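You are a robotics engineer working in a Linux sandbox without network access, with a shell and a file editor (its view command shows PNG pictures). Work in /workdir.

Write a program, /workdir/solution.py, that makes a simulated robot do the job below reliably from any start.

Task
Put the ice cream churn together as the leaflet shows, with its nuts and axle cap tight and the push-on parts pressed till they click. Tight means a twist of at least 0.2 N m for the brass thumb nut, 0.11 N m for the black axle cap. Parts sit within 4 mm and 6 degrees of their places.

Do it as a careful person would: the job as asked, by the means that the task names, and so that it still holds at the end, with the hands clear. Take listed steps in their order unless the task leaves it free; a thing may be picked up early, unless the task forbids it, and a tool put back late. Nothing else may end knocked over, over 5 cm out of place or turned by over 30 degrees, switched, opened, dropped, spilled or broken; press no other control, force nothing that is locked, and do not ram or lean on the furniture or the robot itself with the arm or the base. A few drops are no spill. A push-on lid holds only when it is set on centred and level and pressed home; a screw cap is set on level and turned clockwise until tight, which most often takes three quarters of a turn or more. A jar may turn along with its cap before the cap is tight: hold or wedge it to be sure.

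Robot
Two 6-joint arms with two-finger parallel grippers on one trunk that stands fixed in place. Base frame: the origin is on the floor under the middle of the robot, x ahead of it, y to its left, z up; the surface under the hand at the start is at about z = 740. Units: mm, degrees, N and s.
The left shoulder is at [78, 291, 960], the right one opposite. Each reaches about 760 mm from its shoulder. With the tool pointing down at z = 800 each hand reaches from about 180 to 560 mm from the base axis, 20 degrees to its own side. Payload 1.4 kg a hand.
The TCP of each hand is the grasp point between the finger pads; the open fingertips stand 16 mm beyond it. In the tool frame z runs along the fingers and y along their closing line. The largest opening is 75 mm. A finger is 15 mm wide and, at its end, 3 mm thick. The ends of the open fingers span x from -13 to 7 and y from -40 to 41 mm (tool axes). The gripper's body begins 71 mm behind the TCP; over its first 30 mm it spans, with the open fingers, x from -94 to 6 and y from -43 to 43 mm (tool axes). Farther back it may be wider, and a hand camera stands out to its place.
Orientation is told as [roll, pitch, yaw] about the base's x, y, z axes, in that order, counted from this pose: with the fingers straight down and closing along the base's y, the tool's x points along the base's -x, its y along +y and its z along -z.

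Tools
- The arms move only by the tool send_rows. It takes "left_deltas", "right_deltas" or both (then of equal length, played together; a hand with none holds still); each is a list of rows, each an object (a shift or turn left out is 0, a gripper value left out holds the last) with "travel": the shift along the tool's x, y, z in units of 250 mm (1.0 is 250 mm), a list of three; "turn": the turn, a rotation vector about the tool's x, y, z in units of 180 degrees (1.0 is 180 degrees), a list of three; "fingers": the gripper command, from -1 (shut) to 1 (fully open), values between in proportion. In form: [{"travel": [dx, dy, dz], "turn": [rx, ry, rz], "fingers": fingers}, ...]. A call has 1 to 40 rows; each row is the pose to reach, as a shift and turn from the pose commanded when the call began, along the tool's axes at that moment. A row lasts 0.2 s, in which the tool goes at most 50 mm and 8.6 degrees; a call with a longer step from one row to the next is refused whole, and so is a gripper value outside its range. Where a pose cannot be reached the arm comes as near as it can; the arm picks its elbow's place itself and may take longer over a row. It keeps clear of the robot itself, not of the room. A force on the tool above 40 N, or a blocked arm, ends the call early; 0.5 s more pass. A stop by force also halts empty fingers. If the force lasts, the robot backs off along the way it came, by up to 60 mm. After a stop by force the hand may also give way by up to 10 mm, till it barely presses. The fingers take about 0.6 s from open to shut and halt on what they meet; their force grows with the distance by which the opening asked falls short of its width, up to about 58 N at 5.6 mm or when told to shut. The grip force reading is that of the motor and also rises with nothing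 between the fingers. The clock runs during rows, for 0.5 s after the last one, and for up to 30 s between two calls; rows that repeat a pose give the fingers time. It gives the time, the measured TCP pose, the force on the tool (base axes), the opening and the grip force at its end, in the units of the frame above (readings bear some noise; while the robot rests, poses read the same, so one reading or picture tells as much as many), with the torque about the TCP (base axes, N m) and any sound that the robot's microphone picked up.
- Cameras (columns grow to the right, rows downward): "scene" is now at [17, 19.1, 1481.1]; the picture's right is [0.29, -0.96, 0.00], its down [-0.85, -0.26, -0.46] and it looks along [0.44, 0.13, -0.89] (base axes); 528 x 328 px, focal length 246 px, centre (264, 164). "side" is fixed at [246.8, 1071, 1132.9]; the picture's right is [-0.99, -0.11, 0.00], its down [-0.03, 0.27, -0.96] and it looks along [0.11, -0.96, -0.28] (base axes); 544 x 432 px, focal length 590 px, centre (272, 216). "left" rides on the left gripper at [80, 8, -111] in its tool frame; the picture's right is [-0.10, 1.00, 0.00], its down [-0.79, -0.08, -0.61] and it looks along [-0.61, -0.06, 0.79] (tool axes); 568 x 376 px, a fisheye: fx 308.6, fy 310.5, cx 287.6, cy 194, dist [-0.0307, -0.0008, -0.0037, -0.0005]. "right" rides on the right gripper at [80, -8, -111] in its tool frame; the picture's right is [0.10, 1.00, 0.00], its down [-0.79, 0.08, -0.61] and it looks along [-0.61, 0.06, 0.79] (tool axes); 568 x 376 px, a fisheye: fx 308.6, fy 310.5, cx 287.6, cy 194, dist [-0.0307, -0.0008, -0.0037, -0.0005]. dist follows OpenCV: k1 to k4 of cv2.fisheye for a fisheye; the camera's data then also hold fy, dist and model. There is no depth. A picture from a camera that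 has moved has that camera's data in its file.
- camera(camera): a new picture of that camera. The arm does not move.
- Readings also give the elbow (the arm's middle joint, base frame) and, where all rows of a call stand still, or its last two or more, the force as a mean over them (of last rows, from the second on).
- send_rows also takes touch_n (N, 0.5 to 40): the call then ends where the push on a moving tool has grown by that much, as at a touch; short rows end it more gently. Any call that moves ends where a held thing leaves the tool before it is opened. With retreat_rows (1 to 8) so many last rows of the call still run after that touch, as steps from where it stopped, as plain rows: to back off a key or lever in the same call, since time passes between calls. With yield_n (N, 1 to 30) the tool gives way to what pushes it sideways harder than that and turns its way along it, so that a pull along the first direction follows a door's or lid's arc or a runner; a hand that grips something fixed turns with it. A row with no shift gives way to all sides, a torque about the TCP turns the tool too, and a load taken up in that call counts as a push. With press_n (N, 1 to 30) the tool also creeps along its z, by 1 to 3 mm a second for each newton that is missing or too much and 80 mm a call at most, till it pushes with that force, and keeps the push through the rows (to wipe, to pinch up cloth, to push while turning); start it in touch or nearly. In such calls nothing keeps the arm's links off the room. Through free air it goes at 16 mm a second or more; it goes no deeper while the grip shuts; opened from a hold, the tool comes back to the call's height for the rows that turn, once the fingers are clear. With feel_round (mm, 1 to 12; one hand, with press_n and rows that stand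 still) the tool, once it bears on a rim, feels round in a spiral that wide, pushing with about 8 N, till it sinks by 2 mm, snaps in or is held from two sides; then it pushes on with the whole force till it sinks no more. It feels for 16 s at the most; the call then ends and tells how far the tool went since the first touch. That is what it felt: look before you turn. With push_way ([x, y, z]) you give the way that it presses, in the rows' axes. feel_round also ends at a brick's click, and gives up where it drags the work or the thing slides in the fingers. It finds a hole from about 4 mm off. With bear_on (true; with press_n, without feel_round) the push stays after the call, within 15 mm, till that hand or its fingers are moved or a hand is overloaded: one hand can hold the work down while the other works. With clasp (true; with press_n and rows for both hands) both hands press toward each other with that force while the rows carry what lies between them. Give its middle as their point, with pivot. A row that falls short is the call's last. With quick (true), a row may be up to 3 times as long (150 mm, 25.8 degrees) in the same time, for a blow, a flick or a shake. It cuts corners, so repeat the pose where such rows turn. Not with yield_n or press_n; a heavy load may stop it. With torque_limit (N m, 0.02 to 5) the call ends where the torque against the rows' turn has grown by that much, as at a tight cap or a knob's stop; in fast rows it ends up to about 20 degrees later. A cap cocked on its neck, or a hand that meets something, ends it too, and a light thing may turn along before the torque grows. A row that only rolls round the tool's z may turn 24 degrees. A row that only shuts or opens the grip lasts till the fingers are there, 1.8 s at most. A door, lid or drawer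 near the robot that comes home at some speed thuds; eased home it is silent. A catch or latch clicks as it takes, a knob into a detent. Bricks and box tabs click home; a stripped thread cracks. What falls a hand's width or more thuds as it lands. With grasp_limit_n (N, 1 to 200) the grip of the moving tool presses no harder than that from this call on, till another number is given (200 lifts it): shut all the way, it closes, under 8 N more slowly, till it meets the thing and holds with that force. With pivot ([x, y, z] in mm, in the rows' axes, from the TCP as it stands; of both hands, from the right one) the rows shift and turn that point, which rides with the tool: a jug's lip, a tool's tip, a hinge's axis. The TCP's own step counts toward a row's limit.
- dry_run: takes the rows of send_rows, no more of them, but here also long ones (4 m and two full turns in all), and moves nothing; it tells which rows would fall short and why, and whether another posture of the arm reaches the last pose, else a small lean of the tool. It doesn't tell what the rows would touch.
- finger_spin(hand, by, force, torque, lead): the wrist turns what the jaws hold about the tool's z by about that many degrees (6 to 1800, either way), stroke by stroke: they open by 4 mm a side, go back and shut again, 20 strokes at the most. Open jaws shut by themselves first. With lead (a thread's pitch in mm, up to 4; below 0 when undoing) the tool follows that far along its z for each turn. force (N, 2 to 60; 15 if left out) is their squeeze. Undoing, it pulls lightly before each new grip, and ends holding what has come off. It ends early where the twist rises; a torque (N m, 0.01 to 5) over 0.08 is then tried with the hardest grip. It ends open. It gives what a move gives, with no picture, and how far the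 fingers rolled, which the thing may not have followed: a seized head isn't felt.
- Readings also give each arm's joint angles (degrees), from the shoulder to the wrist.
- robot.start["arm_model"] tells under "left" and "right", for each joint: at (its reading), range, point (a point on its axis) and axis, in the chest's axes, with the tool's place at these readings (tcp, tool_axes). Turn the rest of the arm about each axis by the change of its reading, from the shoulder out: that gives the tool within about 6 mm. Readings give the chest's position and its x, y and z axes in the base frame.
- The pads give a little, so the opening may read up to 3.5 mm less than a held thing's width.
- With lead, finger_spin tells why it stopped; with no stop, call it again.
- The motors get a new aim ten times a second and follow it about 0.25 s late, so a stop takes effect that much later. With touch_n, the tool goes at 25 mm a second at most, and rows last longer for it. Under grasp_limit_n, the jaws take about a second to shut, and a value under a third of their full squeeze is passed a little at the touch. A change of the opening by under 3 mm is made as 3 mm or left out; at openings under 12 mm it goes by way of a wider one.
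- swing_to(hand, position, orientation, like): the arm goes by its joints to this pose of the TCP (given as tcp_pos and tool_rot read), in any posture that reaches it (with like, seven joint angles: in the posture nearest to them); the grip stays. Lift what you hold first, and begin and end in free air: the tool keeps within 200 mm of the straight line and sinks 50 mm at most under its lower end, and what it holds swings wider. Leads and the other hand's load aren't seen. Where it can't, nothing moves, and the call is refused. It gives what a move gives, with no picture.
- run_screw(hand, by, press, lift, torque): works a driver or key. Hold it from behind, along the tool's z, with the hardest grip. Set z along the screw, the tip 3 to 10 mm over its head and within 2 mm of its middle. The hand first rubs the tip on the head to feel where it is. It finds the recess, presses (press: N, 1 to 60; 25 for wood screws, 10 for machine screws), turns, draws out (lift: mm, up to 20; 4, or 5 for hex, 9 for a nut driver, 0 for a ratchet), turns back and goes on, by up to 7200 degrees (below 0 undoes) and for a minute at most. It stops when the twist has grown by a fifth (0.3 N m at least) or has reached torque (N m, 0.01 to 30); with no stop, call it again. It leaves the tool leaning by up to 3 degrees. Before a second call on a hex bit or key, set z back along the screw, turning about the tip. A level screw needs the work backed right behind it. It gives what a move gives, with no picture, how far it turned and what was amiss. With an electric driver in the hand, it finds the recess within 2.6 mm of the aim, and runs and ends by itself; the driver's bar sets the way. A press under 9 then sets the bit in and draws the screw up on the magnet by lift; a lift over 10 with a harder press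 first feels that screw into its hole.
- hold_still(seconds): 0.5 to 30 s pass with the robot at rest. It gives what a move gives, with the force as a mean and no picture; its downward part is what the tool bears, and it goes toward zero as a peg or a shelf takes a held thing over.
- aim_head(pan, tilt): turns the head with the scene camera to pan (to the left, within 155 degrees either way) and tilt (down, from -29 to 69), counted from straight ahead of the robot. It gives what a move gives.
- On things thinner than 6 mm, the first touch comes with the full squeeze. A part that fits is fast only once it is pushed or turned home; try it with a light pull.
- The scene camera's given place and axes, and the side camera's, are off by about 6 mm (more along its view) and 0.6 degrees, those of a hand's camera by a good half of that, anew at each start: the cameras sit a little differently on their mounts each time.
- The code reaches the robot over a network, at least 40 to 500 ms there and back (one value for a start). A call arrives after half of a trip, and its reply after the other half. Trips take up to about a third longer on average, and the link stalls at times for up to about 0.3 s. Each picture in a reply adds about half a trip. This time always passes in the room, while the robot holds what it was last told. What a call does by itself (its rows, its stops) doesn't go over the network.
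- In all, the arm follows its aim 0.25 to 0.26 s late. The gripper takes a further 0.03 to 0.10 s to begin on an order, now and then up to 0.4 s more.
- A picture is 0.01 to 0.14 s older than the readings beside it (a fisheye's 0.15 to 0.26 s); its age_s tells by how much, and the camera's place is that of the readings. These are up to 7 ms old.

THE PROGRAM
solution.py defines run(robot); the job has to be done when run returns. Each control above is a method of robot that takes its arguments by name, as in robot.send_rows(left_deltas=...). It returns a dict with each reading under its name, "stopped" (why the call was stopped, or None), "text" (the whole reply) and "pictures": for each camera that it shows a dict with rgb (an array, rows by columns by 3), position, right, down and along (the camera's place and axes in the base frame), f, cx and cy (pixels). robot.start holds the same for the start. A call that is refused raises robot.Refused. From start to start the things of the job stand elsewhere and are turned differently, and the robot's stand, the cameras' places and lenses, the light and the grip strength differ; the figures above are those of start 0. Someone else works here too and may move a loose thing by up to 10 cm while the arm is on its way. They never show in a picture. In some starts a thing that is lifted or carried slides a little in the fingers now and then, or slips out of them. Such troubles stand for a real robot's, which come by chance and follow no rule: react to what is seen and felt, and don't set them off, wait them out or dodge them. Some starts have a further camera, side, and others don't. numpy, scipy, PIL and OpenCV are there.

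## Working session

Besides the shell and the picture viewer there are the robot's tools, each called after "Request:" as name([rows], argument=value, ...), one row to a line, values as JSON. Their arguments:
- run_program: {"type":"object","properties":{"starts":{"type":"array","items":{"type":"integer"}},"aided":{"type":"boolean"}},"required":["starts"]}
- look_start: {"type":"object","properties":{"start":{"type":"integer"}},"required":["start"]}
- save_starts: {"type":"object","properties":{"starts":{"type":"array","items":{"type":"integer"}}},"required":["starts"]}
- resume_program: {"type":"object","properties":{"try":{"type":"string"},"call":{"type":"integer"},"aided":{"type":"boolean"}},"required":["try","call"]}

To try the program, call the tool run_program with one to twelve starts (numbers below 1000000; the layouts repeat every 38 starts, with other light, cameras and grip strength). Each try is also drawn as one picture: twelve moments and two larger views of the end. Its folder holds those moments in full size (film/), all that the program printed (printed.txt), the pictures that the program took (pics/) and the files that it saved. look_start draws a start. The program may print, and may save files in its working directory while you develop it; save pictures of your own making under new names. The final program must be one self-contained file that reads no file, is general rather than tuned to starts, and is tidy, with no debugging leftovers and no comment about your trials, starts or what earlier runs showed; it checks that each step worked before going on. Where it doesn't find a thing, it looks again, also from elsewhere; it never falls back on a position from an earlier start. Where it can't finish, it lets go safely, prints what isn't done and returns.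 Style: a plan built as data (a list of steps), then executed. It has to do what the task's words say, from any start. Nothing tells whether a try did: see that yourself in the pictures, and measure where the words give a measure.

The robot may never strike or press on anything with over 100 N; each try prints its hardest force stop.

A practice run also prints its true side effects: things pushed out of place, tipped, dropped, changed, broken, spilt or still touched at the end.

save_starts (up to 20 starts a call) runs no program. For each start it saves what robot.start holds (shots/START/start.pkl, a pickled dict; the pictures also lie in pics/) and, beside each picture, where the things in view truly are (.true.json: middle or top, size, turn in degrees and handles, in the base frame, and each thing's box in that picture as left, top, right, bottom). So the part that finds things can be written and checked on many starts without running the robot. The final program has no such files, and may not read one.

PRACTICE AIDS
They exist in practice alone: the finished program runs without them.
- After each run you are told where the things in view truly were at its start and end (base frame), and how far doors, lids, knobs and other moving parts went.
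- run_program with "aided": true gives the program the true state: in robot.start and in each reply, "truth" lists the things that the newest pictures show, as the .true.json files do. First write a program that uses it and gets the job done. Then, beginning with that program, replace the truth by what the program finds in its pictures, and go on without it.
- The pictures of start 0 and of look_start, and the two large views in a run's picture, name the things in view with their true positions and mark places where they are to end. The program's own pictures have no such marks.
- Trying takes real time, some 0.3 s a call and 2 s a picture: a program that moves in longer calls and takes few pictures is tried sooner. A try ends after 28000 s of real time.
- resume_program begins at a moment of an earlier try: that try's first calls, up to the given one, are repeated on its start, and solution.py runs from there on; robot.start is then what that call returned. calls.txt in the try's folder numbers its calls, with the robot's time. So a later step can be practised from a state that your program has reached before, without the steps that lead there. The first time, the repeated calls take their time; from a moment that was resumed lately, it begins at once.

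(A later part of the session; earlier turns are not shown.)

```bash
cd /workdir && cat src/f_find.py src/e_fit.py
```

```text
# ---------------------------------------------------------------- finding things

# Ranges of hue, saturation and lightness, from the logarithms of red / green, blue / green and green.
ANY_HUE = (-188, 172)
GREEN = (-185, -125), (0.2, 9), (0, 9)
BLUE = (105, 172), (0.1, 9), (0, 9)
WOOD = (-100, -15), (0.11, 9), (0, 9)
PAPER = ANY_HUE, (0, 0.11), (4.9, 9)
GLARE = ANY_HUE, (0, 0.11), (5.35, 9)
TINTS = {"pail": GREEN, "can": None, "dasher": None, "lid": None, "bridge": GREEN,
         "large gear": ((-92, -76), (0.5, 9), (0, 9)), "crank": GREEN, "nut": ((-86, -64), (0.5, 9), (0, 9)),
         "small gear": ((-64, -36), (0.65, 9), (0, 9)), "grip": ((-22, 15), (0.45, 9), (0, 9)),
         "cap": (ANY_HUE, (0, 0.4), (0, 4.3)), "cover": None}
# By how many degrees each part can be turned about its axis and look the same.
PERIODS = {"pail": 180, "can": 1, "dasher": 90, "lid": 1, "bridge": 360, "large gear": 360 / 23, "crank": 360,
           "nut": 1, "small gear": 360 / 13, "grip": 1, "cap": 1, "cover": 360}
SPINNING = ("dasher", "small gear", "large gear", "crank")
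UPRIGHT, LYING = RESTS = rx([0, 90])
GOOD_MATCH = 0.17


def tinted(rgb, tint):
    red, green, blue = np.moveaxis(np.log(rgb + np.float32(6)), -1, 0)
    hue = (np.degrees(np.arctan2(blue - green, red - green)) + 188) % 360 - 188
    values = hue, np.hypot(red - green, blue - green), green
    return np.all([(low <= value) & (value <= high) for value, (low, high) in zip(values, tint)], 0)


def tint_share(views, points, tint, farthest=600):
    """For each point, the share of the views that show it in this tint."""
    hits, count = np.zeros((2,) + points.shape[:-1], np.float32)
    for view in views:
        p = apply(np.float32(inv(view.camera)), np.float32(points))
        near = (norm(p) < farthest) & (p[..., 2] > 0.45 * norm(p))
        pixels = view.project(p[near])
        seen = sample(view.clear, pixels)
        hits[near] += seen * tinted(sample(view.smooth, pixels), tint)
        count[near] += seen
    return hits / (count + 0.3)


@cache
def sketch(kind, direction):
    """A few of a part's edges as they show from one direction."""
    shape = SHAPES[kind]
    way = unit(np.array(np.unravel_index(direction, (5, 5, 5))) - 1.97)
    edges = shape.outline(shape.centre + 350 * way)
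    edges = edges if edges.size else shape.edges.transpose(1, 0, 2)
    return np.float32(edges[:, np.int32(np.arange(64) * 0.618034 % 1 * edges.shape[1])])


def agreement(view, placed, points, directions):
    """How many edge points lie along the picture's edges at each placing, and how many are in sight."""
    pixels = view.project(apply(placed, points))
    u, v = np.moveaxis(view.project(apply(placed, points + directions)) - pixels, -1, 0)
    straight, slanted, seen = np.moveaxis(sample(view.grain, pixels / 2 - 0.25), -1, 0)
    return (((u * u - v * v) * straight + 2 * u * v * slanted) / (u * u + v * v + 1e-6)).sum(1), seen.sum(1)


def edge_score(views, kind, poses):
    """How well the pictures' edges run along those of a part at each of the poses."""
    shape, tally = SHAPES[kind], np.zeros((2, len(poses)))
    for view in views:
        middle = apply(inv(view.camera), apply(poses, shape.centre))
        near = np.flatnonzero((norm(middle) < 450 + 2 * shape.radius) & (middle[:, 2] > 0.55 * norm(middle)))
        if len(near):
            placed = np.float32(inv(view.camera) @ poses[near])
            ways = np.int32(np.round(2 * unit(origin(inv(placed)) - shape.centre))) + 2
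            keys, which = np.unique(ways @ [25, 5, 1], return_inverse=True)
            tally[:, near] += agreement(view, placed, *np.stack([sketch(kind, key) for key in keys], 1)[:, which])
    return tally[0] / (tally[1] + 64)


def edges_in_sight(view, things, others, count):
    """Up to this many points and directions, in the camera's frame, of the edges of things that a view may show."""
    edges = [(thing.seen_from(view), *thing.visible(view, others)) for thing in things]
    edges = np.concatenate([[apply(placed, points), rotate(placed, ways)] for placed, points, ways in edges], 1)
    edges = edges[:, sample(view.clear, view.project(edges[0])) > 0]
    return np.float32(edges[:, ::edges.shape[1] // count + 1])


def likely_moves(view, things, others, spread, frame=np.eye(4)):
    """Small moves of the things before the camera that lay their edges on the picture's. They are drawn
    with a spread in a frame that is given in the camera's; the first one leaves all as it is."""
    edges, best, rng = edges_in_sight(view, things, others, 160), np.zeros((1, 6)), np.random.default_rng(2)
    for size in (1, 0.5, 0.25, 0.12):
        tries = (best[:, None] + size * rng.normal(0, spread, (len(best), 600 // len(best), 6))).reshape(-1, 6)
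        hits, count = agreement(view, np.float32(frame @ twist(tries) @ inv(frame)), *edges)
        best = tries[np.argsort(0.002 * norm(tries / spread) ** 2 - hits / (count + 20))[:6]]
    return frame @ twist([0 * best[0], best[0]]) @ inv(frame)


def respin(views, things, others, span):
    """Turns things about the first one's axis, within a span, till their edges lie best on those in the views."""
    pivot = origin(things[0].pose)
    spins = pose(pivot) @ rz(wrap(np.arange(0, span), span)) @ pose(-pivot)
    hits = sum(agreement(view, inv(view.camera) @ spins @ thing.pose, *thing.visible(view, others))[0]
               for view, thing in itertools.product(views, things))
    for thing in things:
        thing.pose = spins[hits.argmax()] @ thing.pose


def lock_on(view, things, others):
    """Finds where a view was truly taken, from things whose places are known. Returns how well they match."""
    start, found, view.scatter = view.nudge, [], 3 * View.SCATTER
    for thing in things:
        thing.expect(thing.pose, FIXED)
    for move in likely_moves(view, things, others, 2 * view.scatter):
        view.place(start - untwist(move))
        adjust([view], things, (3, 2, 1.5), others)
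        found.append((np.average([t.match for t in things], weights=[t.sightings + 1 for t in things]), view.nudge))
    match, nudge = max(found, key=lambda pair: pair[0])
    view.place(nudge)
    return match


def best_apart(poses, scores, count, gap):
    """The best poses that differ from each other by the gap (mm, on a 30 mm lever)."""
    marks, scores, chosen = apply(poses, 30 * np.eye(3)).reshape(-1, 9), scores.copy(), []
    for _ in range(count):
        chosen.append(scores.argmax())
        scores[norm(marks - marks[chosen[-1]]) < gap * 1.7] -= 9
    return poses[chosen]


class Chart:
    """What some views show of a patch of the table, as seen from straight above, level by level."""

    CELL, STOREY, MARGIN = 3.0, 8.0, 50

    def __init__(self, views, low, high):
        self.views, self.levels = views, {}
        x, y = np.meshgrid(*[np.arange(a, b, self.CELL, np.float32) for a, b in zip(low[:2], high[:2])])
        self.spots = np.stack([x, y, 0 * x], -1)

    def padded(self, layer):
        return np.pad(cv2.GaussianBlur(layer, (0, 0), 0.7), self.MARGIN)

    def shifted(self, layer, by):
        column, row = np.int32(np.round(by[:2] / self.CELL)) + self.MARGIN
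        return layer[row:row + self.spots.shape[0], column:column + self.spots.shape[1]]

    def edges(self, z):
        level = round((z - TABLE - 4) / self.STOREY) * self.STOREY + TABLE + 4
        if level not in self.levels:
            total = 0
            for view in self.views:
                p = apply(np.float32(inv(view.camera) @ at(z=level)), self.spots)
                pixels = view.project(p)
                clear = sample(view.clear, pixels) * (norm(p) < 600)
                total = total + grain(sample(view.smooth, pixels) // 2, cv2.erode(clear, None))
            self.levels[level] = [self.padded(total[..., i] / (total[..., 2] + 1.5)) for i in (0, 1)]
        return self.levels[level]

    def outlined(self, points, directions):
        """For each cell, how well the chart's edges run along these edge points, once they are shifted there."""
        score = 0
        for p, (u, v, _) in zip(points, directions):
            straight, slanted = (self.shifted(layer, p) for layer in self.edges(p[2]))
            score = score + straight * np.float32(u * u - v * v) + slanted * np.float32(2 * u * v)
        return score / len(points)

    def lay(self, marks, layer, *ranges):
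        """The pose, within these ranges of x, y and yaw, at which marks (x, y, weight) gather most from a layer."""
        for _ in range(2):
            x, y, yaw = grid(*ranges)
            start, spin = x + 1j * y - complex(*self.spots[0, 0, :2]), 1j ** (yaw / 90)
            best = sum(weight * sample(layer, ((start + complex(dx, dy) * spin) / self.CELL)[:, None].view(float))
                       for dx, dy, weight in marks).argmax()
            ranges = [values[best] + np.linspace(-span, span, 17) for values, span in ((x, 8), (y, 8), (yaw, 3))]
        return at(x[best], y[best], TABLE) @ rz(yaw[best])

    def guesses(self, kind, rest, known):
        """Poses in which a part that rests this way up may well stand."""
        shape = SHAPES[kind]
        rest = rest @ pose(-shape.centre)
        rest = at(z=TABLE + 6 - apply(rest, shape.hull)[:, 2].min()) @ rest
        points, directions = sketch(kind, np.int32(np.round(2 * rest[2, :3]) + 2) @ [25, 5, 1])
        core, tint = apply(rest, shape.core[:24]), TINTS[kind]
        colour = self.padded(tint_share(self.views, self.spots + np.median(core[:, 2]) * UP, tint)) if tint else None
        poses, scores = [], []
        for spin in rz(np.arange(0, PERIODS[kind] if rest[2, 2] ** 2 > 0.5 else 360, 7.5)):
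            score = self.outlined(apply(spin @ rest, points[:40]), rotate(spin @ rest, directions))
            if tint:
                for p in apply(spin, core):
                    score = score + self.shifted(colour, p) * np.float32(0.5 / len(core))
                for p in apply(rz(np.arange(0, 360, 30)), (shape.radius + 8) * X):
                    score = score - self.shifted(colour, p) * np.float32(0.5 / 12)
            peaks = (score >= cv2.dilate(score, np.ones((5, 5)))) & (score > 0.3 * score.max())
            poses.append(pose(self.spots[peaks]) @ spin @ rest)
            scores.append(score[peaks])
        poses, scores = np.concatenate(poses), np.concatenate(scores)
        best = np.argsort(-scores)[:3000]
        for other in known:
            best = best[other.distance(apply(poses[best], shape.centre)) > 12]
        return best_apart(poses[best], scores[best], 12, 10) if len(best) else poses[:0]


def search(chart, kind, known, rest, hints=()):
    """The likeliest pose of a part on the chart, with its match."""
    shape, views, rng = SHAPES[kind], chart.views, np.random.default_rng(1)

    def colour(poses):
        return tint_share(views, apply(poses, shape.core[:20]), TINTS[kind]).mean(-1) if TINTS[kind] else 0.8

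    def score(poses):
        askew = wrap(angle(axis(poses), UP), 90) / 45
        return (edge_score(views, kind, poses) + 0.15) * (colour(poses) + 0.2) * (1 - 0.4 * askew ** 2)

    poses = chart.guesses(kind, rest, known)
    if not len(poses):
        return Thing(kind, np.eye(4))
    tilt = min(10, 300 / shape.radius)
    spread = [1.5, 1.5, 3, 10 if kind == "bridge" else tilt, tilt, tilt]
    for size, count in (1, 12), (0.8, 8), (0.6, 6), (0.45, 5), (0.3, 4), (0.2, 4):
        moves = rng.normal(size=(len(poses), 50, 6)) * spread * size
        moves[:, 0] = 0
        tries = poses[:, None] @ pose(shape.centre) @ twist(moves) @ pose(-shape.centre)
        scores = score(tries.reshape(-1, 4, 4)).reshape(len(poses), -1)
        elite = np.take_along_axis(moves, np.argsort(-scores)[:, :5, None], 1)
        poses = poses @ pose(shape.centre) @ twist(np.average(elite, 1, [6, 3, 2, 1, 1])) @ pose(-shape.centre)
        poses = best_apart(poses, scores.max(1), count, 4)
    twins = [origin(other.pose) for other in known if other.kind == kind]
    hints = [hint for hint in hints if all(norm(origin(hint) - twin) > 12 for twin in twins)]
    found = [Thing(kind, place) for place in [*poses, *hints]]
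    for thing in found:
        adjust(views, [thing], (4, 3, 2, 1.5), known, steady=True)
        thing.match *= (colour(thing.pose) + 0.2) * thing.sightings / (thing.sightings + 0.5 * len(shape.hull))
    return max(found, key=lambda thing: thing.match)


def find_again(chart, thing, known, need=GOOD_MATCH):
    """Looks for a loose part, which most likely rests the same way up as before. Tells whether it is there."""
    same, other = RESTS if thing.pose[2, 2] > 0.7 else RESTS[::-1]
    found = search(chart, thing.kind, known, same, [thing.pose, *thing.hints])
    if found.match < 1.5 * GOOD_MATCH:
        tipped = search(chart, thing.kind, known, other)
        found = tipped if tipped.match > 1.35 * max(found.match, need) else found
    if found.match > need:
        thing.pose = found.pose
    return found.match > need


def find_churn(chart, churn):
    """The likeliest shift across the table of the pail with all that is mounted on it."""
    home, shifts = at(*-churn[0].middle[:2]), []
    edges = [(home @ view.camera, *edges_in_sight(view, churn, churn, 70)) for view in chart.views]
    points, directions = np.concatenate([[apply(camera, p), rotate(camera, ways)] for camera, p, ways in edges], 1)
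    for spin in rz(np.arange(-90, 90, 3)):
        score = chart.outlined(apply(spin, points), rotate(spin, directions))
        shifts.append(pose(chart.spots.reshape(-1, 3)[score.argmax()]) @ spin @ home)
    return shifts[sum(edge_score(chart.views, thing.kind, shifts @ thing.pose) for thing in churn).argmax()]


def find_leaflet(chart):
    """The leaflet shows on the table as a long pale strip with wood before it."""
    pale = np.subtract(*[tint_share(chart.views, chart.spots + (TABLE + 4) * UP, tint, 800) for tint in (PAPER, WOOD)])
    marks = [(dx, dy, np.sign(dx)) for dx in (-8, 8, -20, 20) for dy in range(-200, 201, 50)]
    marks += [(10, k * dy, weight) for k in (-1, 1) for dy, weight in ((203, 2), (222, -2), (240, -2), (270, -2))]
    return Thing("leaflet", chart.lay(marks, pale, range(450, 950, 8), range(-300, 500, 8), range(-30, 31, 3)))


def find_board(chart):
    """The pose of the blue board, whose rim stands in the way of the fingers."""
    blue = np.subtract(*[tint_share(chart.views, chart.spots + (BOARD - 2) * UP, tint) for tint in (BLUE, WOOD)])
    marks = [(k * dx, k * dy, -np.sign(out))
             for k, out, along in itertools.product((-1, 1), (-8, -2, 2, 8), range(-105, 106, 30))
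             for dx, dy in ((120 + out, 1.25 * along), (along, 150 + out))]
    return chart.lay(marks, blue, range(250, 700, 8), range(-450, 100, 8), range(0, 180, 3))


def bare_table(chart):
    """For each cell of the chart, how far it is from the boards and from the table's edge."""
    wood, glare = (tint_share(chart.views, chart.spots + TABLE * UP, tint) for tint in (WOOD, GLARE))
    bare = np.uint8(cv2.blur(wood + glare, (3, 3)) > 0.35)
    bare = cv2.morphologyEx(bare, cv2.MORPH_OPEN, np.ones((23, 23)))
    bare = cv2.morphologyEx(bare, cv2.MORPH_CLOSE, np.ones((29, 29)))
    return chart.CELL * cv2.distanceTransform(np.pad(bare * (wood.mean(0) > 0.25), 1), cv2.DIST_L2, 5)[1:-1, 1:-1]


# ---------------------------------------------------------------- fitting shapes to pictures

# How far a thing may be off where it is expected: shifts along and turns about x, y and z.
LOOSE = (8, 8, 5, 5, 5, 30)
SEATED = (2, 2, 0.7, 0.3, 0.3, 2)
IN_HAND = (1.5, 0.3, 1.5, 1.5, 3, 2)
FIXED = (0.01,) * 6


def carry(t):
    """Matrix that tells a small shift and turn of the frame `t` in the frame around it."""
    r = t[:3, :3]
    return np.block([[r, np.radians(np.cross(origin(t), r.T).T)], [0 * r, r]])


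def edge_offsets(view, pixels, normals, reach):
    """How far from each pixel the picture has an edge, along the normal, and how strong that is."""
    steps = np.arange(-reach - 1, reach + 1.01, 0.5)
    across = pixels[:, None] + steps[:, None] * normals[:, None]
    along = (normals[:, ::-1] * [-1.2, 1.2])[:, None]
    strips = sample(view.smooth, np.array([across - along, across, across + along])).astype(np.float32)
    rise = norm((strips[:, :, 2:] - strips[:, :, :-2]).mean(0))
    slant = norm(strips[2] - strips[0])[:, 2:-2] / 2.4
    before, peak, after, steps = rise[:, :-2], rise[:, 1:-1], rise[:, 2:], steps[2:-2]
    crest = (peak > before) & (peak >= after) & (peak > 4 + slant)
    merit = np.sqrt(peak) * np.exp(-1.4 * (steps / reach) ** 2) * crest
    best = np.arange(len(pixels)), merit.argmax(1)
    shift = (before - after)[best] / np.minimum((before - 2 * peak + after)[best], -1e-6) / 4
    return np.where(merit[best] > 0, [steps[best[1]] + shift, peak[best]], 0)


def edge_terms(view, placed, points, directions, reach, masked=True):
    """For edge points of a thing that is `placed` in the camera's frame: how each moves with the
    thing, how far it is off the picture's edge (px), and how much it counts."""
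    p = apply(placed, points)
    seen = sample(view.clear, view.project(p)) >= masked
    pixels = view.project(p[seen])
    slopes = (view.project(p[seen, None] + 0.01 * placed[:3, :3].T) - pixels[:, None]) / 0.01
    normals = unit((directions[seen, :, None] * slopes).sum(1))[:, ::-1] * [-1, 1]
    slopes = dot(slopes, normals[:, None])
    offsets, strength = edge_offsets(view, pixels, normals, reach)
    scale = 0.15 + 0.25 * reach
    weights = strength ** 2 / (strength ** 2 + 100) / (scale ** 2 + offsets ** 2)
    return np.c_[slopes, np.radians(np.cross(points[seen], slopes))], offsets, weights


def calibrate_mount(arm, views):
    """Finds where the fingers truly stand before their camera."""
    points, directions = finger_shape(views[0].opening).edges.transpose(1, 0, 2)
    mount = arm.calibration.mount
    for reach in (24, 16, 10, 6, 4, 2, 2, 1.5):
        terms = [edge_terms(view, inv(mount), points, directions, reach, masked=False) for view in views]
        slopes, offsets, weights = map(np.concatenate, zip(*terms))
        normal = slopes.T * weights @ slopes + np.diag([0, 0, 0, 50, 50, 50])
        mount = twist(-np.linalg.solve(normal, slopes.T * weights @ offsets)) @ mount
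    arm.calibration = Calibration(arm.side, mount)


class Thing:
    """A part and its pose: in the room, or in the tool frame of the arm that holds it.

    A held part is seen from one side only; it looks `farther` from the camera than it is. `hints` are
    poses off the table at which it is also looked for, and `home` is where it was taken from. `step` is the
    step of the plan that fits it, `misses` how often that has failed, and `turned` how far it has been screwed on.
    """

    def __init__(self, kind, place):
        self.kind, self.shape, self.pose, self.mounted = kind, SHAPES[kind], place, kind == "pail"
        self.holder, self.hold, self.farther, self.match, self.sightings = None, None, 0.0, 0.0, 0
        self.hints, self.home, self.step, self.misses, self.turned = [], place, None, 0, 0
        self.expect(place, LOOSE)

    @property
    def middle(self):
        return apply(self.pose, self.shape.centre)

    @property
    def ray(self):
        """The way from its holder's camera to a held part."""
        return unit(self.middle - origin(self.holder.calibration.mount))

    def expect(self, place, spread, frame=np.eye(4)):
        """Tells the fits where it should be, and how far it may stray in a frame that is fixed to it."""
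        self.expected, self.spread, self.frame = place, np.array(spread, float), frame

    def expect_at_rest(self, spread):
        """Expects it flat on the table or on a board, if it nearly is."""
        up = self.pose[2, :3]
        flat = np.sign(up[2]) * UP if abs(up[2]) > 0.7 else unit(up * [1, 1, 0])
        place = self.pose @ pose(self.shape.centre, turn(np.degrees(np.cross(flat, up)))) @ pose(-self.shape.centre)
        foot = apply(place, self.shape.hull)[:, 2].min() if flat[2] < 1 else place[2, 3]
        drop = min(TABLE - foot, BOARD - foot, key=abs)
        if angle(up, flat) * self.shape.radius < 100 and abs(drop) < 6:
            self.expect(at(z=drop) @ place, (8, 8, spread, spread, spread, 30), pose(rotation=place[:3, :3].T))
        else:
            self.expect(self.pose, LOOSE)

    def distance(self, points):
        return self.shape.distance(apply(inv(self.pose), points))

    def seen_from(self, view):
        if not self.holder:
            return inv(view.camera) @ self.pose
        return inv(view.arm.calibration.mount) @ pose(self.farther * self.ray) @ self.pose

    def visible(self, view, others):
        """Points and directions of its edges that the view may show."""
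        placed = self.seen_from(view)
        middle = apply(placed, self.shape.centre)
        if self.holder not in (None, view.arm) or middle[2] + self.shape.radius < 0.55 * norm(middle) \
                or norm(middle) > 450 + 2 * self.shape.radius:
            return np.zeros((2, 0, 3))
        edges = self.shape.outline(origin(inv(placed)))
        for other in others:
            if other is not self and other.holder in (None, view.arm) and other.kind != "cover":
                there = other.seen_from(view)
                centre = apply(there, other.shape.centre)
                spans = other.shape.radius / norm(centre) + self.shape.radius / norm(middle)
                if np.radians(angle(centre, middle)) < 1.2 * spans:
                    edges = edges[:, ~other.shape.hides(apply(inv(there) @ placed, edges[0]), origin(inv(there)))]
        return edges


def adjust(views, things, reaches, others=(), arms=(), steady=False):
    """Fits the things, and the calibration of `arms`, to the edges in the views. Each round looks
    for edges within its reach (px). Leaves in `match` the share of each thing's edges that were seen."""
    first_arm, first_view = 6 * len(things), 6 * len(things) + 18 * len(arms)
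    size = first_view + 6 * len(views)
    for reach in reaches:
        normal, pull, tally = np.zeros((size, size)), np.zeros(size), np.zeros((len(things), 2))

        def add(rows, slopes, offsets, weights):
            normal[:] += rows.T @ (slopes.T * weights @ slopes) @ rows
            pull[:] += rows.T @ (slopes.T * weights @ offsets)

        for i, thing in enumerate(things):
            off = untwist(inv(thing.pose @ thing.frame) @ thing.expected @ thing.frame)
            add(np.eye(6, size, 6 * i), carry(inv(thing.frame)), off, 1 / (thing.spread ** 2 + off ** 2 / 6))
        for i, arm in enumerate(arms):
            add(np.eye(18, size, first_arm + 18 * i), np.eye(18),
                Calibration.USUAL - arm.calibration.errors, Calibration.SPREAD ** -2)
        moves = np.concatenate([np.zeros((len(views), 6, first_arm)), *[camera_slopes(arm, views) for arm in arms],
                                np.eye(6 * len(views)).reshape(len(views), 6, -1)], -1)
        for j, view in enumerate(views):
            add(np.eye(6, size, first_view + 6 * j), np.eye(6), -view.nudge, view.scatter ** -2)
            for i, thing in enumerate(things):
                placed = thing.seen_from(view)
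                slopes, offsets, weights = edge_terms(view, placed, *thing.visible(view, others), reach)
                if len(offsets):
                    rows = np.eye(6, size, 6 * i) - (0 if thing.holder else carry(inv(placed)) @ moves[j])
                    add(rows, slopes, offsets, weights / (1 + len(offsets) / 150))
                    tally[i] += (weights * (0.15 + 0.25 * reach) ** 2).sum(), len(offsets)
        step, free = np.zeros(size), first_view if steady else size
        step[:free] = np.linalg.solve(normal[:free, :free], pull[:free])
        for thing, change, (hits, count) in zip(things, step[:first_arm].reshape(-1, 6), tally):
            thing.pose, thing.match, thing.sightings = thing.pose @ twist(change), hits / (count + 10), count
        for arm, change in zip(arms, step[first_arm:first_view].reshape(-1, 18)):
            arm.calibration = arm.calibration.changed(change)
        for view, change in zip(views, step[first_view:].reshape(-1, 6)):
            if not steady:
                view.place(view.nudge + change)
```

```bash
cd /workdir && cat src/k_handle.py src/j_grasp.py
```

```text
# ---------------------------------------------------------------- picking up and putting down

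SLIP = 25  # How much lower a part is taken to hang when the fingers have lost it and caught it again.


def marks_of(thing):
    points = thing.shape.outline(thing.shape.centre + 300 * thing.pose[2, :3] + 1)[0]
    return apply(thing.pose, points[::len(points) // 20 + 1])


def locate_part(room, thing, views, reach):
    return find_again(Chart(views, thing.middle - reach, thing.middle + reach), thing, room.others(thing))


def locate_churn(room, pail, views, reach):
    """Measures all that is mounted, after a search if the pail has been moved. Tells whether it is there."""
    def locked():
        if np.median([lock_on(view, room.churn, room.things) for view in views]) > 0.28:
            return True
        for view in views:
            view.place(np.zeros(6))
        return False

    if not locked():
        shift = find_churn(Chart(views, pail.middle - reach, pail.middle + reach), room.churn)
        room.shift_churn(shift)
        if not locked():
            room.shift_churn(inv(shift))
            return False
    for view in views:
        view.scatter = View.SCATTER
    for reaches in (2,), (3, 2, 1.5):
        respin(views, room.churn, room.things, 50)
        for thing in room.churn:
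            if thing.kind in SPINNING:
                respin(views, [thing], room.things, PERIODS[thing.kind])
            place = thing.step.seats(room)[0] if thing.step else level(pail.pose, TABLE)
            thing.expect(pose(origin(place)) @ rz(heading(axis(thing.pose, 0))), SEATED)
        adjust(views, room.churn, reaches, room.things)
    return True


def seek_out(room, arm, thing, like, locate):
    """Finds a thing near where it was last seen and returns close views of it, or None.
    Where it has gone, looks again from farther off."""
    extra = 0
    room.make_way(arm)
    arm.open(Arm.WIDEST)
    for _ in range(5):
        middle = thing.middle
        views = room.look_at(arm, marks_of(thing), 150 + thing.shape.radius + extra, 3, like)
        if not locate(room, thing, views, thing.shape.radius + 70 + extra):
            if extra > 150:
                break
            extra += 100
        elif extra or norm(thing.middle - middle) > 25:
            extra = 0
        else:
            return views
    return None


def inspect(room, arm, thing, like):
    if views := seek_out(room, arm, thing, like, locate_part):
        thing.expect_at_rest(1)
        adjust(views, [thing], (2, 1.5, 1.5), room.things)
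    return views


def inspect_churn(room, arm):
    if views := seek_out(room, arm, room.mounted("pail"), arm.q, locate_churn):
        return views
    raise Trouble("the pail is nowhere to be seen")


def take_hold(room, thing, grasp, views):
    """Brings the open fingers to a part, with a last look from close by, and shuts them on it."""
    arm, group = grasp.arm, room.churn if thing.mounted else [thing]
    arm.open(grasp.hold.width + grasp.hold.slack + 16)
    room.go(arm, arm.joints(thing.pose @ grasp.tool @ at(z=-32)), rest=3)
    view, match = arm.look(), thing.match
    if lock_on(view, group, room.things) < 0.5 * match and thing.sightings > 30:
        raise Trouble(f"the {thing.kind} has moved")
    if not thing.mounted:
        view.scatter = 1.5 * View.SCATTER
        thing.expect_at_rest(1)
        adjust(views + [view], [thing], (2, 1.5), room.things)
    arm.steer_by(view)
    tool, free_lags = thing.pose @ grasp.tool, arm.lags.copy()
    arm.slide(tool, 0.2)
    for within in np.arange(1.5, 5, 0.5):
        arm.settle(tool, PAD, 0.6, tries=1)
        if there := norm(apply(arm.tool, PAD) - apply(tool, PAD)) < within:
            break
    arm.lags = free_lags
    if not there:
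        raise Trouble(f"the fingers did not get to the {thing.kind}")
    arm.shut(grasp.hold.force)
    if not grasp.hold.met(arm.opening):
        raise Trouble(f"the fingers missed the {thing.kind}")


def fit_in_hand(room, thing, view):
    """Fits a held part to a view, searching more widely if it matches worse than before. The farther it
    would have slid, the better it has to match. Returns how far it is off its expected place, along the
    camera's ray and across."""
    mount, usual, found = view.arm.calibration.mount, thing.match, []
    for spread in IN_HAND, (6, 0.3, 6, 2, 12, 2):
        start = thing.pose
        for move in likely_moves(view, [thing], room.things, spread, inv(mount) @ pose(PAD)):
            thing.pose = mount @ move @ inv(mount) @ start
            adjust([view], [thing], (3, 2, 1.5), room.things, steady=True)
            slid = norm(origin((thing.pose - thing.expected) @ thing.frame))
            found.append((thing.match * 0.92 ** len(found) * np.exp(-(slid / 14) ** 2), thing.match, thing.pose))
        _, thing.match, thing.pose = max(found, key=lambda fit: fit[0])
        if thing.match > 0.7 * usual:
            break
    off = thing.middle - apply(thing.expected, thing.shape.centre)
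    return dot(off, thing.ray), norm(np.cross(off, thing.ray))


def lift(room, arm):
    """Lifts the held part, but lets go again if something hangs on to it. A nut or cap that hangs on to
    the churn has caught on its thread."""
    thing, low = arm.held, arm.q
    room.rise(arm)
    if arm.reply[arm.name + "_contact_force"][2] < (-10 if thing.kind in WEIGHTS else -4.7):
        arm.lead(low, 0.1)
        release(room, arm)
        thing.mounted = thing.kind in ("nut", "cap") and thing.middle[2] > room.mounted("pail").middle[2]
        raise Trouble(f"something came along with the {thing.kind}")


def pick(room, thing, grasp, views):
    arm = grasp.arm
    take_hold(room, thing, grasp, views)
    off = (apply(inv(arm.tool) @ thing.pose @ grasp.tool, PAD) - PAD) * [1, 0, 1]
    arm.held, thing.holder, thing.hold, thing.farther = thing, arm, grasp.hold, 0
    if origin(thing.pose)[2] < BOARD + 30:
        thing.home = thing.pose
    thing.pose = pose(off) @ inv(grasp.tool)
    thing.expect(thing.pose, IN_HAND, grasp.tool @ pose(PAD))
    thing.farther = np.clip(fit_in_hand(room, thing, arm.look())[0], -3.5, 3.5)
    thing.pose = pose(-thing.farther * thing.ray) @ thing.pose
    thing.expect(thing.pose, IN_HAND, thing.frame)
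    lift(room, arm)


def follow(room, thing, view):
    """Measures a held part again, since it may have slid in the fingers. A small shift that shows
    only in its size is not to be trusted."""
    if not thing.hold.met(view.opening):
        raise Trouble(f"the {thing.kind} has slipped")
    along, across = fit_in_hand(room, thing, view)
    if across < 1.2 and abs(along) < 3.5:
        thing.pose = pose(-along * thing.ray) @ thing.pose


def release(room, arm):
    """Eases off, opens the fingers and lifts them clear."""
    arm.relax()
    if thing := arm.held:
        thing.pose, thing.holder, arm.held = arm.tool @ thing.pose, None, None
    arm.open(arm.opening + 12)
    room.rise(arm)


def easiest(room, arm, ends, rise):
    """Which of the ends the held part is best taken to."""
    tools = ends @ inv(arm.held.pose)
    gaps = room.clearance(arm, tools, arm.opening + 8, ["table"], load=False)
    ease = np.minimum(arm.margin(tools, rise), 3 * (gaps + 2))
    if ease.max() <= 0:
        raise Trouble(f"the {arm.held.kind} sits badly in the fingers")
    return (10 / np.maximum(ease, 0.01) + blindness(room, tools)).argmin()


def put_down(room, arm, ends):
    """Sets the held part on the table. One that has slipped in the fingers is lowered till it is felt to stand."""
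    thing = arm.held
    end = ends[easiest(room, arm, ends, 22)]
    room.go(arm, arm.joints(at(z=22) @ end @ inv(thing.pose)), rest=3)
    if firm := thing.hold.met(arm.opening):
        follow(room, thing, arm.look())
    for tool in at(z=[0] if firm else np.arange(10, -SLIP - 1, -7)) @ end @ inv(thing.pose):
        arm.slide(tool, 0.1)
        if origin(arm.tool - tool)[2] > 8:
            break
    arm.bear(1.5)
    release(room, arm)


def set_aside(room, arm):
    """Stands the held part on a free spot, or else puts it back or lays it down."""
    def on_spots(rest, more):
        return (pose(free_spots(room, thing, more))[:, None] @ resting(thing.kind, rz(ROUND) @ rest)).reshape(-1, 4, 4)

    thing = arm.held
    for ends in on_spots(UPRIGHT, 0), on_spots(UPRIGHT, 60), thing.home[None], on_spots(LYING, 60):
        with contextlib.suppress(Trouble):
            if len(ends) and arm.held:
                put_down(room, arm, ends)
    if arm.held:
        raise Trouble(f"there is no place for the {thing.kind}")


def fetch(room, thing, step):
    """Takes a part in a grasp that can set it on its seat, by way of the table if need be.
    Where it has been moved, other parts may have been moved too."""
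    seats = step.seats(room)
    for _ in range(6):
        grasp, middle = plan_move(room, thing, seats, step.rise, room.arms), thing.middle
        arm = grasp.arm or min(room.arms, key=lambda arm: norm(arm.base - middle[:2]))
        views = inspect(room, arm, thing, arm.joints(thing.pose @ grasp.tool) if grasp.arm else arm.q)
        loose = [other for other in room.things if other.kind in HOLDS and not other.mounted]
        if not views:
            if thing not in survey_again(room, loose):
                raise Trouble(f"the {thing.kind} is nowhere to be seen")
        elif norm(thing.middle - middle) > 25 and len(loose) > 1:
            survey_again(room, [other for other in loose if other is not thing])
        elif (grasp := plan_move(room, thing, seats, step.rise, [arm])).arm:
            pick(room, thing, grasp, views)
            if grasp.ends is seats:
                return
            put_down(room, arm, grasp.ends)
    raise Trouble(f"no hand can take the {thing.kind} to its place")


def draw_near(room):
    """Drags the pail to where the hands can work on it, if it stands badly."""
    pail = room.mounted("pail")
    if norm(pail.middle - room.workplace) > 25 and (goal := better_pail_place(room)) is not None:
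        if arm := plan_grasp(room, pail, pail.pose, goal[None], 20, room.arms).arm:
            drag(room, arm, pail, goal)
    room.workplace = pail.middle


def drag(room, arm, pail, goal):
    start, views = pail.middle, inspect_churn(room, arm)
    grasp = plan_grasp(room, pail, pail.pose, goal[None], 20, [arm])
    if norm(pail.middle - start) > 10 or not grasp.arm:
        raise Trouble("the pail has moved")
    take_hold(room, pail, grasp, views)
    tool = inv(pail.pose) @ arm.tool
    goal[2, 3] = pail.pose[2, 3]
    arm.lead(arm.joints(pail.pose @ twist(np.linspace(0, untwist(inv(pail.pose) @ goal), 12)[1:]) @ tool), 0.12)
    for _ in range(4):
        if norm(origin(arm.tool @ inv(tool)) - origin(goal)) > 10:
            arm.glide(arm.aim + 0.6 * (arm.joints(goal @ tool) - arm.q), 0.1)
    room.shift_churn(level(arm.tool @ inv(tool), TABLE) @ inv(level(pail.pose, TABLE)))
    release(room, arm)
    inspect_churn(room, arm)


# ---------------------------------------------------------------- choosing grasps

PAD = np.array([-0.5, 0, 9])
ROUND, ACROSS = tuple(range(0, 360, 15)), (0, 180)


@dataclass(frozen=True)
class Hold:
    """A way to hold a part: where the pads' ends meet it, how wide it is there, and the grip force."""
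    point: tuple
    width: float
    force: float = 50
    yaws: tuple = ROUND
    tilts: range = range(-50, 55, 5)
    around: tuple = (0,)
    cost: float = 0
    roll: float = 0

    @property
    def slack(self):
        """How much wider a part is to fingers that meet it askew."""
        return round(12 * abs(np.sin(np.radians(2 * self.roll))))

    def met(self, opening):
        return max(self.width - 4, 1) < opening < self.width + self.slack + 3

    def tool(self, yaw, tilt):
        """The tool's pose in the part's frame. A tilted finger holds higher, since its corner dips."""
        return (pose(self.point) @ rx(self.roll) @ at(z=4 * abs(np.sin(np.radians(tilt))))
                @ rz(yaw) @ ry(180 - tilt) @ pose(-PAD))


HOLDS = {
    "pail": [Hold((0, 73.3, 99), 9, 58, ACROSS, range(0, 60, 5), ROUND)],
    "can": [Hold((0, 40.5, 91), 4, 50, ACROSS, range(0, 60, 5), ROUND),
            Hold((0, 40.5, 95), 4, 58, ACROSS, range(55, 75, 5), ROUND, cost=1)],
    "dasher": [Hold((0, 0, 79), 14), Hold((0, 0, 112), 8, tilts=range(0, 85, 5), cost=0.5)],
    "lid": [Hold((0, 0, 16.5), 26)],
    "bridge": [Hold((x, 0, 8.5), 54, yaws=ACROSS, cost=abs(x - 10) / 40) for x in (-10, 10, 25, 50)]
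    + [Hold((36, 0, 22), 8, 58, cost=1)],
    "nut": [Hold((0, 0, 9), 26), Hold((0, 0, 13), 26, cost=0.7)],
    "large gear": [Hold((0, 0, 18), 20.6)],
    "small gear": [Hold((0, 0, 7.6), 24)],
    "cover": [Hold((x, 0, 12), 60, 35, ACROSS, cost=abs(x) / 20) for x in (-15, 0, 15)],
    "crank": [Hold((0, 0, 7.6), 28, yaws=tuple(yaw for yaw in ROUND if abs(wrap(yaw, 180)) <= 30))],
    "cap": [Hold((0, 0, 8), 23.6)],
    "grip": [Hold((0, 0, 20), 23, tilts=range(-90, 150, 5)), Hold((0, 0, 8), 22, tilts=range(30, 150, 5), cost=1),
             Hold((0, 0, 19), 38, 20, ACROSS, range(1), range(0, 360, 3), cost=4, roll=90)]
    + [Hold((0, 0, 19), width, 30, ACROSS, range(-150, 155, 4), range(0, 360, 4), cost=7, roll=roll)
       for width, roll in ((23, 33), (38, 70), (38, 55))],
}


@dataclass
class Grasp:
    """`tool` is the tool's pose in the part's frame; `ends` are the poses that the part may be taken to."""
    cost: float = np.inf
    arm: Arm = None
    hold: Hold = None
    tool: np.ndarray = None
    ends: np.ndarray = None

    def __lt__(self, other):
        return self.cost < other.cost


@cache
def hold_poses(kind, hold):
    """The tool's poses in the part's frame in which the open hand clears the part."""
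    around, yaw, tilt = grid(hold.around, hold.yaws, hold.tilts)
    tools = rz(around) @ hold.tool(yaw, tilt)
    balls = hand_balls(hold.width + hold.slack + 10)
    return tools[(SHAPES[kind].distance(apply(tools, balls[:, :3])) - balls[:, 3]).min(1) > 1.5]


def strain(arm, tools, rise):
    """How awkward it is to be at these tool poses and `rise` above them; infinite where it can't be done."""
    margin = arm.margin(tools, rise)
    return np.where(margin > 2, 6 / np.maximum(margin, 1), np.inf) + (angle(axis(tools), -UP) / 40) ** 2


def crowding(room, arm, tools, opening, spare):
    gap = room.clearance(arm, tools, opening, (*spare, "table"), load=False)
    return np.where(gap > 0.5, 3 / np.clip(gap, 0.5, 8), np.inf)


def scraping(room, tools, hold):
    """How near the closing fingertips would come to the blue board, and most of all to its rim."""
    gone = np.outer((-1, 1), (hold.width + hold.slack) / 2 + np.arange(-1, 12, 3)).ravel()
    tips = apply(tools, np.array([(x, y, z) for x, z in ((6, 15), (-5, 15), (-14, 2)) for y in gone]))
    floor = np.maximum(BOARD + 1 - tips[..., 2], 0) * (room.board_around(tips) > 0)
    rim = np.maximum(4 - SHAPES["board"].distance(apply(inv(room.board), tips)), 0)
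    return floor.max(-1) + rim.max(-1) ** 2 / 3


def blindness(room, tools):
    """How badly the camera would see the churn: past the fingers, or from too low an angle."""
    behind = dot(axis(tools, 0)[..., :2], (origin(tools) - room.mounted("pail").middle)[..., :2])
    low = angle(2 * axis(tools, 0) - 3 * axis(tools), UP) - 45
    return np.clip(behind / 90, 0, 1) + (np.maximum(low, 0) / 22) ** 2


def cheapest(costs, surcharge, batch=40, rounds=12):
    """Cost and index of the best choice, working out the slow surcharge only where it can matter."""
    order, best = np.argsort(costs)[:batch * rounds], (np.inf, 0)
    for some in np.split(order, range(batch, len(order), batch)):
        some = some[costs[some] < best[0] - 0.5]
        if len(some):
            best = min(best, *zip(costs[some] + surcharge(some), some))
    return best


def plan_grasp(room, thing, start, ends, rise, arms):
    """The best grasp to take a part from its start to one of the ends, coming from `rise` above it.
    After each miss, chance has more of a say."""
    best, moving = Grasp(), room.churn if thing.mounted else [thing]
    for arm, hold in itertools.product(arms, HOLDS[thing.kind]):
        if hold.cost > best.cost or hold.slack and ends[0, 2, 2] > 0.7:
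            continue
        tools, opening = hold_poses(thing.kind, hold), hold.width + hold.slack + 16
        first = hold.cost + np.maximum(strain(arm, start @ tools, 12), strain(arm, start @ tools @ at(z=-32), 0))
        first += scraping(room, start @ tools, hold) + room.rng.uniform(0, 2 * thing.misses, len(tools))
        for back in (0, 32):
            tools, first = tools[first < np.inf], first[first < np.inf]
            if len(tools):
                first += crowding(room, arm, start @ tools @ at(z=-back), opening, [thing]) / 2
        tools, first = tools[first < np.inf], first[first < np.inf]
        if len(tools):
            lasts = (ends @ tools[:, None]).reshape(-1, 4, 4)
            cost, choice = cheapest(np.repeat(first, len(ends)) + 2 * strain(arm, lasts, rise) + blindness(room, lasts),
                                    lambda some: crowding(room, arm, lasts[some], hold.width + 8, moving))
            best = min(best, Grasp(cost, arm, hold, tools[choice // len(ends)], ends))
    return best


def resting(kind, rests):
    """Poses of a part that rests these ways up on the table, with its middle over the origin."""
    rests = rests @ pose(-SHAPES[kind].centre)
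    return at(z=TABLE - apply(rests, SHAPES[kind].hull)[..., 2].min(-1)) @ rests


def free_spots(room, thing, more=0):
    """Shifts to places on the table or the blue board where a part can wait: those within easiest
    reach of either arm and of both, and some more."""
    spots = room.spots[::5, ::5].reshape(-1, 3)
    spots = spots + np.outer(room.board_around(spots) > 0, (BOARD - TABLE) * UP)
    reach = norm(thing.shape.hull[:, :2] - thing.shape.centre[:2]).max()
    gaps = [other.distance(spots + z * UP) for other in room.others(thing) for z in (BOARD + 5, BOARD + 115)]
    gap = np.min([spots[:, 1] - WALL, *gaps], 0) - reach
    free = np.minimum(np.maximum(room.bare_around(spots), room.board_around(spots)) - reach, gap) > 25
    spots, gap = spots[free], gap[free]
    if not len(spots):
        return spots
    far = np.array([abs(norm(spots[:, :2] - arm.base) - 400) + np.maximum(130 - gap, 0) for arm in room.arms])
    return spots[np.unique([*far.argmin(1), far.max(0).argmin(), *room.rng.integers(len(spots), size=more)])]


def plan_move(room, thing, seats, rise, arms):
    """The grasp that takes a part to its seat or, where that is awkward, to a place from where it is easy."""
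    best = direct = plan_grasp(room, thing, thing.pose, seats, rise, arms)
    least = direct.cost - 1
    if least < 6.5:
        return best
    rests = rz(np.arange(0, PERIODS[thing.kind], 45))
    if thing.pose[2, 2] < 0.7:
        rests = np.r_[rests, rz(np.arange(0, 360, 45)) @ LYING]
    for spot, rest in itertools.product(free_spots(room, thing), resting(thing.kind, rests)):
        place = pose(spot) @ rest
        ends = place @ rz(np.arange(0, 360, 15 if PERIODS[thing.kind] < 90 else PERIODS[thing.kind]))
        onward = plan_grasp(room, thing, place, seats, rise, room.arms).cost
        if onward < least:
            first = plan_grasp(room, thing, thing.pose, ends, 15, arms)
            if first.cost / 2 + onward < least:
                best, least = first, first.cost / 2 + onward
    return best


def pail_trouble(room, places):
    """How hard it would be to work on the pail at these poses."""
    loose, cost = [thing for thing in room.things if not thing.mounted and not thing.step], 0
    for arm in room.arms:
        out = origin(places)[..., :2] - arm.base
        crosswise = np.sin(np.radians(heading(out) - heading(axis(places, 0)))) ** 2
        share = sum(np.sign(thing.middle[1]) == arm.side for thing in loose if thing.kind in HOLDS) / 8
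        cost = cost + share * (np.maximum(norm(out) - 420, 0) / 50) ** 2 * (1 + crosswise)
    for thing in loose:
        gap = norm(origin(places)[..., None, :2] - apply(thing.pose, thing.shape.hull[::9])[:, :2]).min(-1)
        cost = cost + (np.maximum(165 - gap, 0) / 35) ** 2
    return cost + (np.maximum(300 - origin(places)[..., 0], 0) / 30) ** 2


def better_pail_place(room):
    """A pose to which the pail is worth dragging across the bare table, or None."""
    start = level(room.mounted("pail").pose)
    shifts = np.c_[*grid(range(-200, 50, 10), range(-200, 200, 10), 0)]
    ways = origin(start) + np.linspace(0 * shifts, shifts, 8)
    room_left = [room.bare_around(ways) - 85]
    room_left += [thing.distance(ways + 15 * UP) - (115 if thing.shape.radius > 60 else 85)
                  for thing in room.others(*room.churn)]
    shifts = shifts[np.all([left >= np.minimum(left[0] - 1, 0) for left in room_left], (0, 1))]
    which, spin = grid(range(len(shifts)), range(-60, 61, 15))
    places = pose(shifts[which]) @ start @ rz(spin)
    costs = pail_trouble(room, places) + norm(shifts[which]) / 80 + abs(spin) / 90
    return places[costs.argmin()] if costs.min() < pail_trouble(room, start) - 1.5 else None


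def plan_stroke(room, thing, place):
    """The arm, and the tool's poses every 3 degrees in the part's frame, for the best clockwise stroke."""
    hold, best = HOLDS[thing.kind][0], (0, None, None)
    for arm, tilt in itertools.product(room.arms, range(-10, 55, 5)):
        tools = hold.tool(np.arange(540, 0, -3), tilt)
        good = arm.margin(place @ tools, 30) > 6
        if good.any():
            good[good] = crowding(room, arm, place @ tools[good], hold.width + 12, [thing]) < np.inf
        for ok, run in itertools.groupby(range(len(tools)), good.__getitem__):
            run = list(run)
            run = run[max(len(run) - 61, 0) // 2:][:61]
            if ok and len(run) > 6 and len(run) / (1 + abs(tilt) / 30) > best[0]:
                best = len(run) / (1 + abs(tilt) / 30), arm, tools[run]
    if not best[0]:
        raise Trouble(f"no hand can turn the {thing.kind}")
    return best[1:]
```

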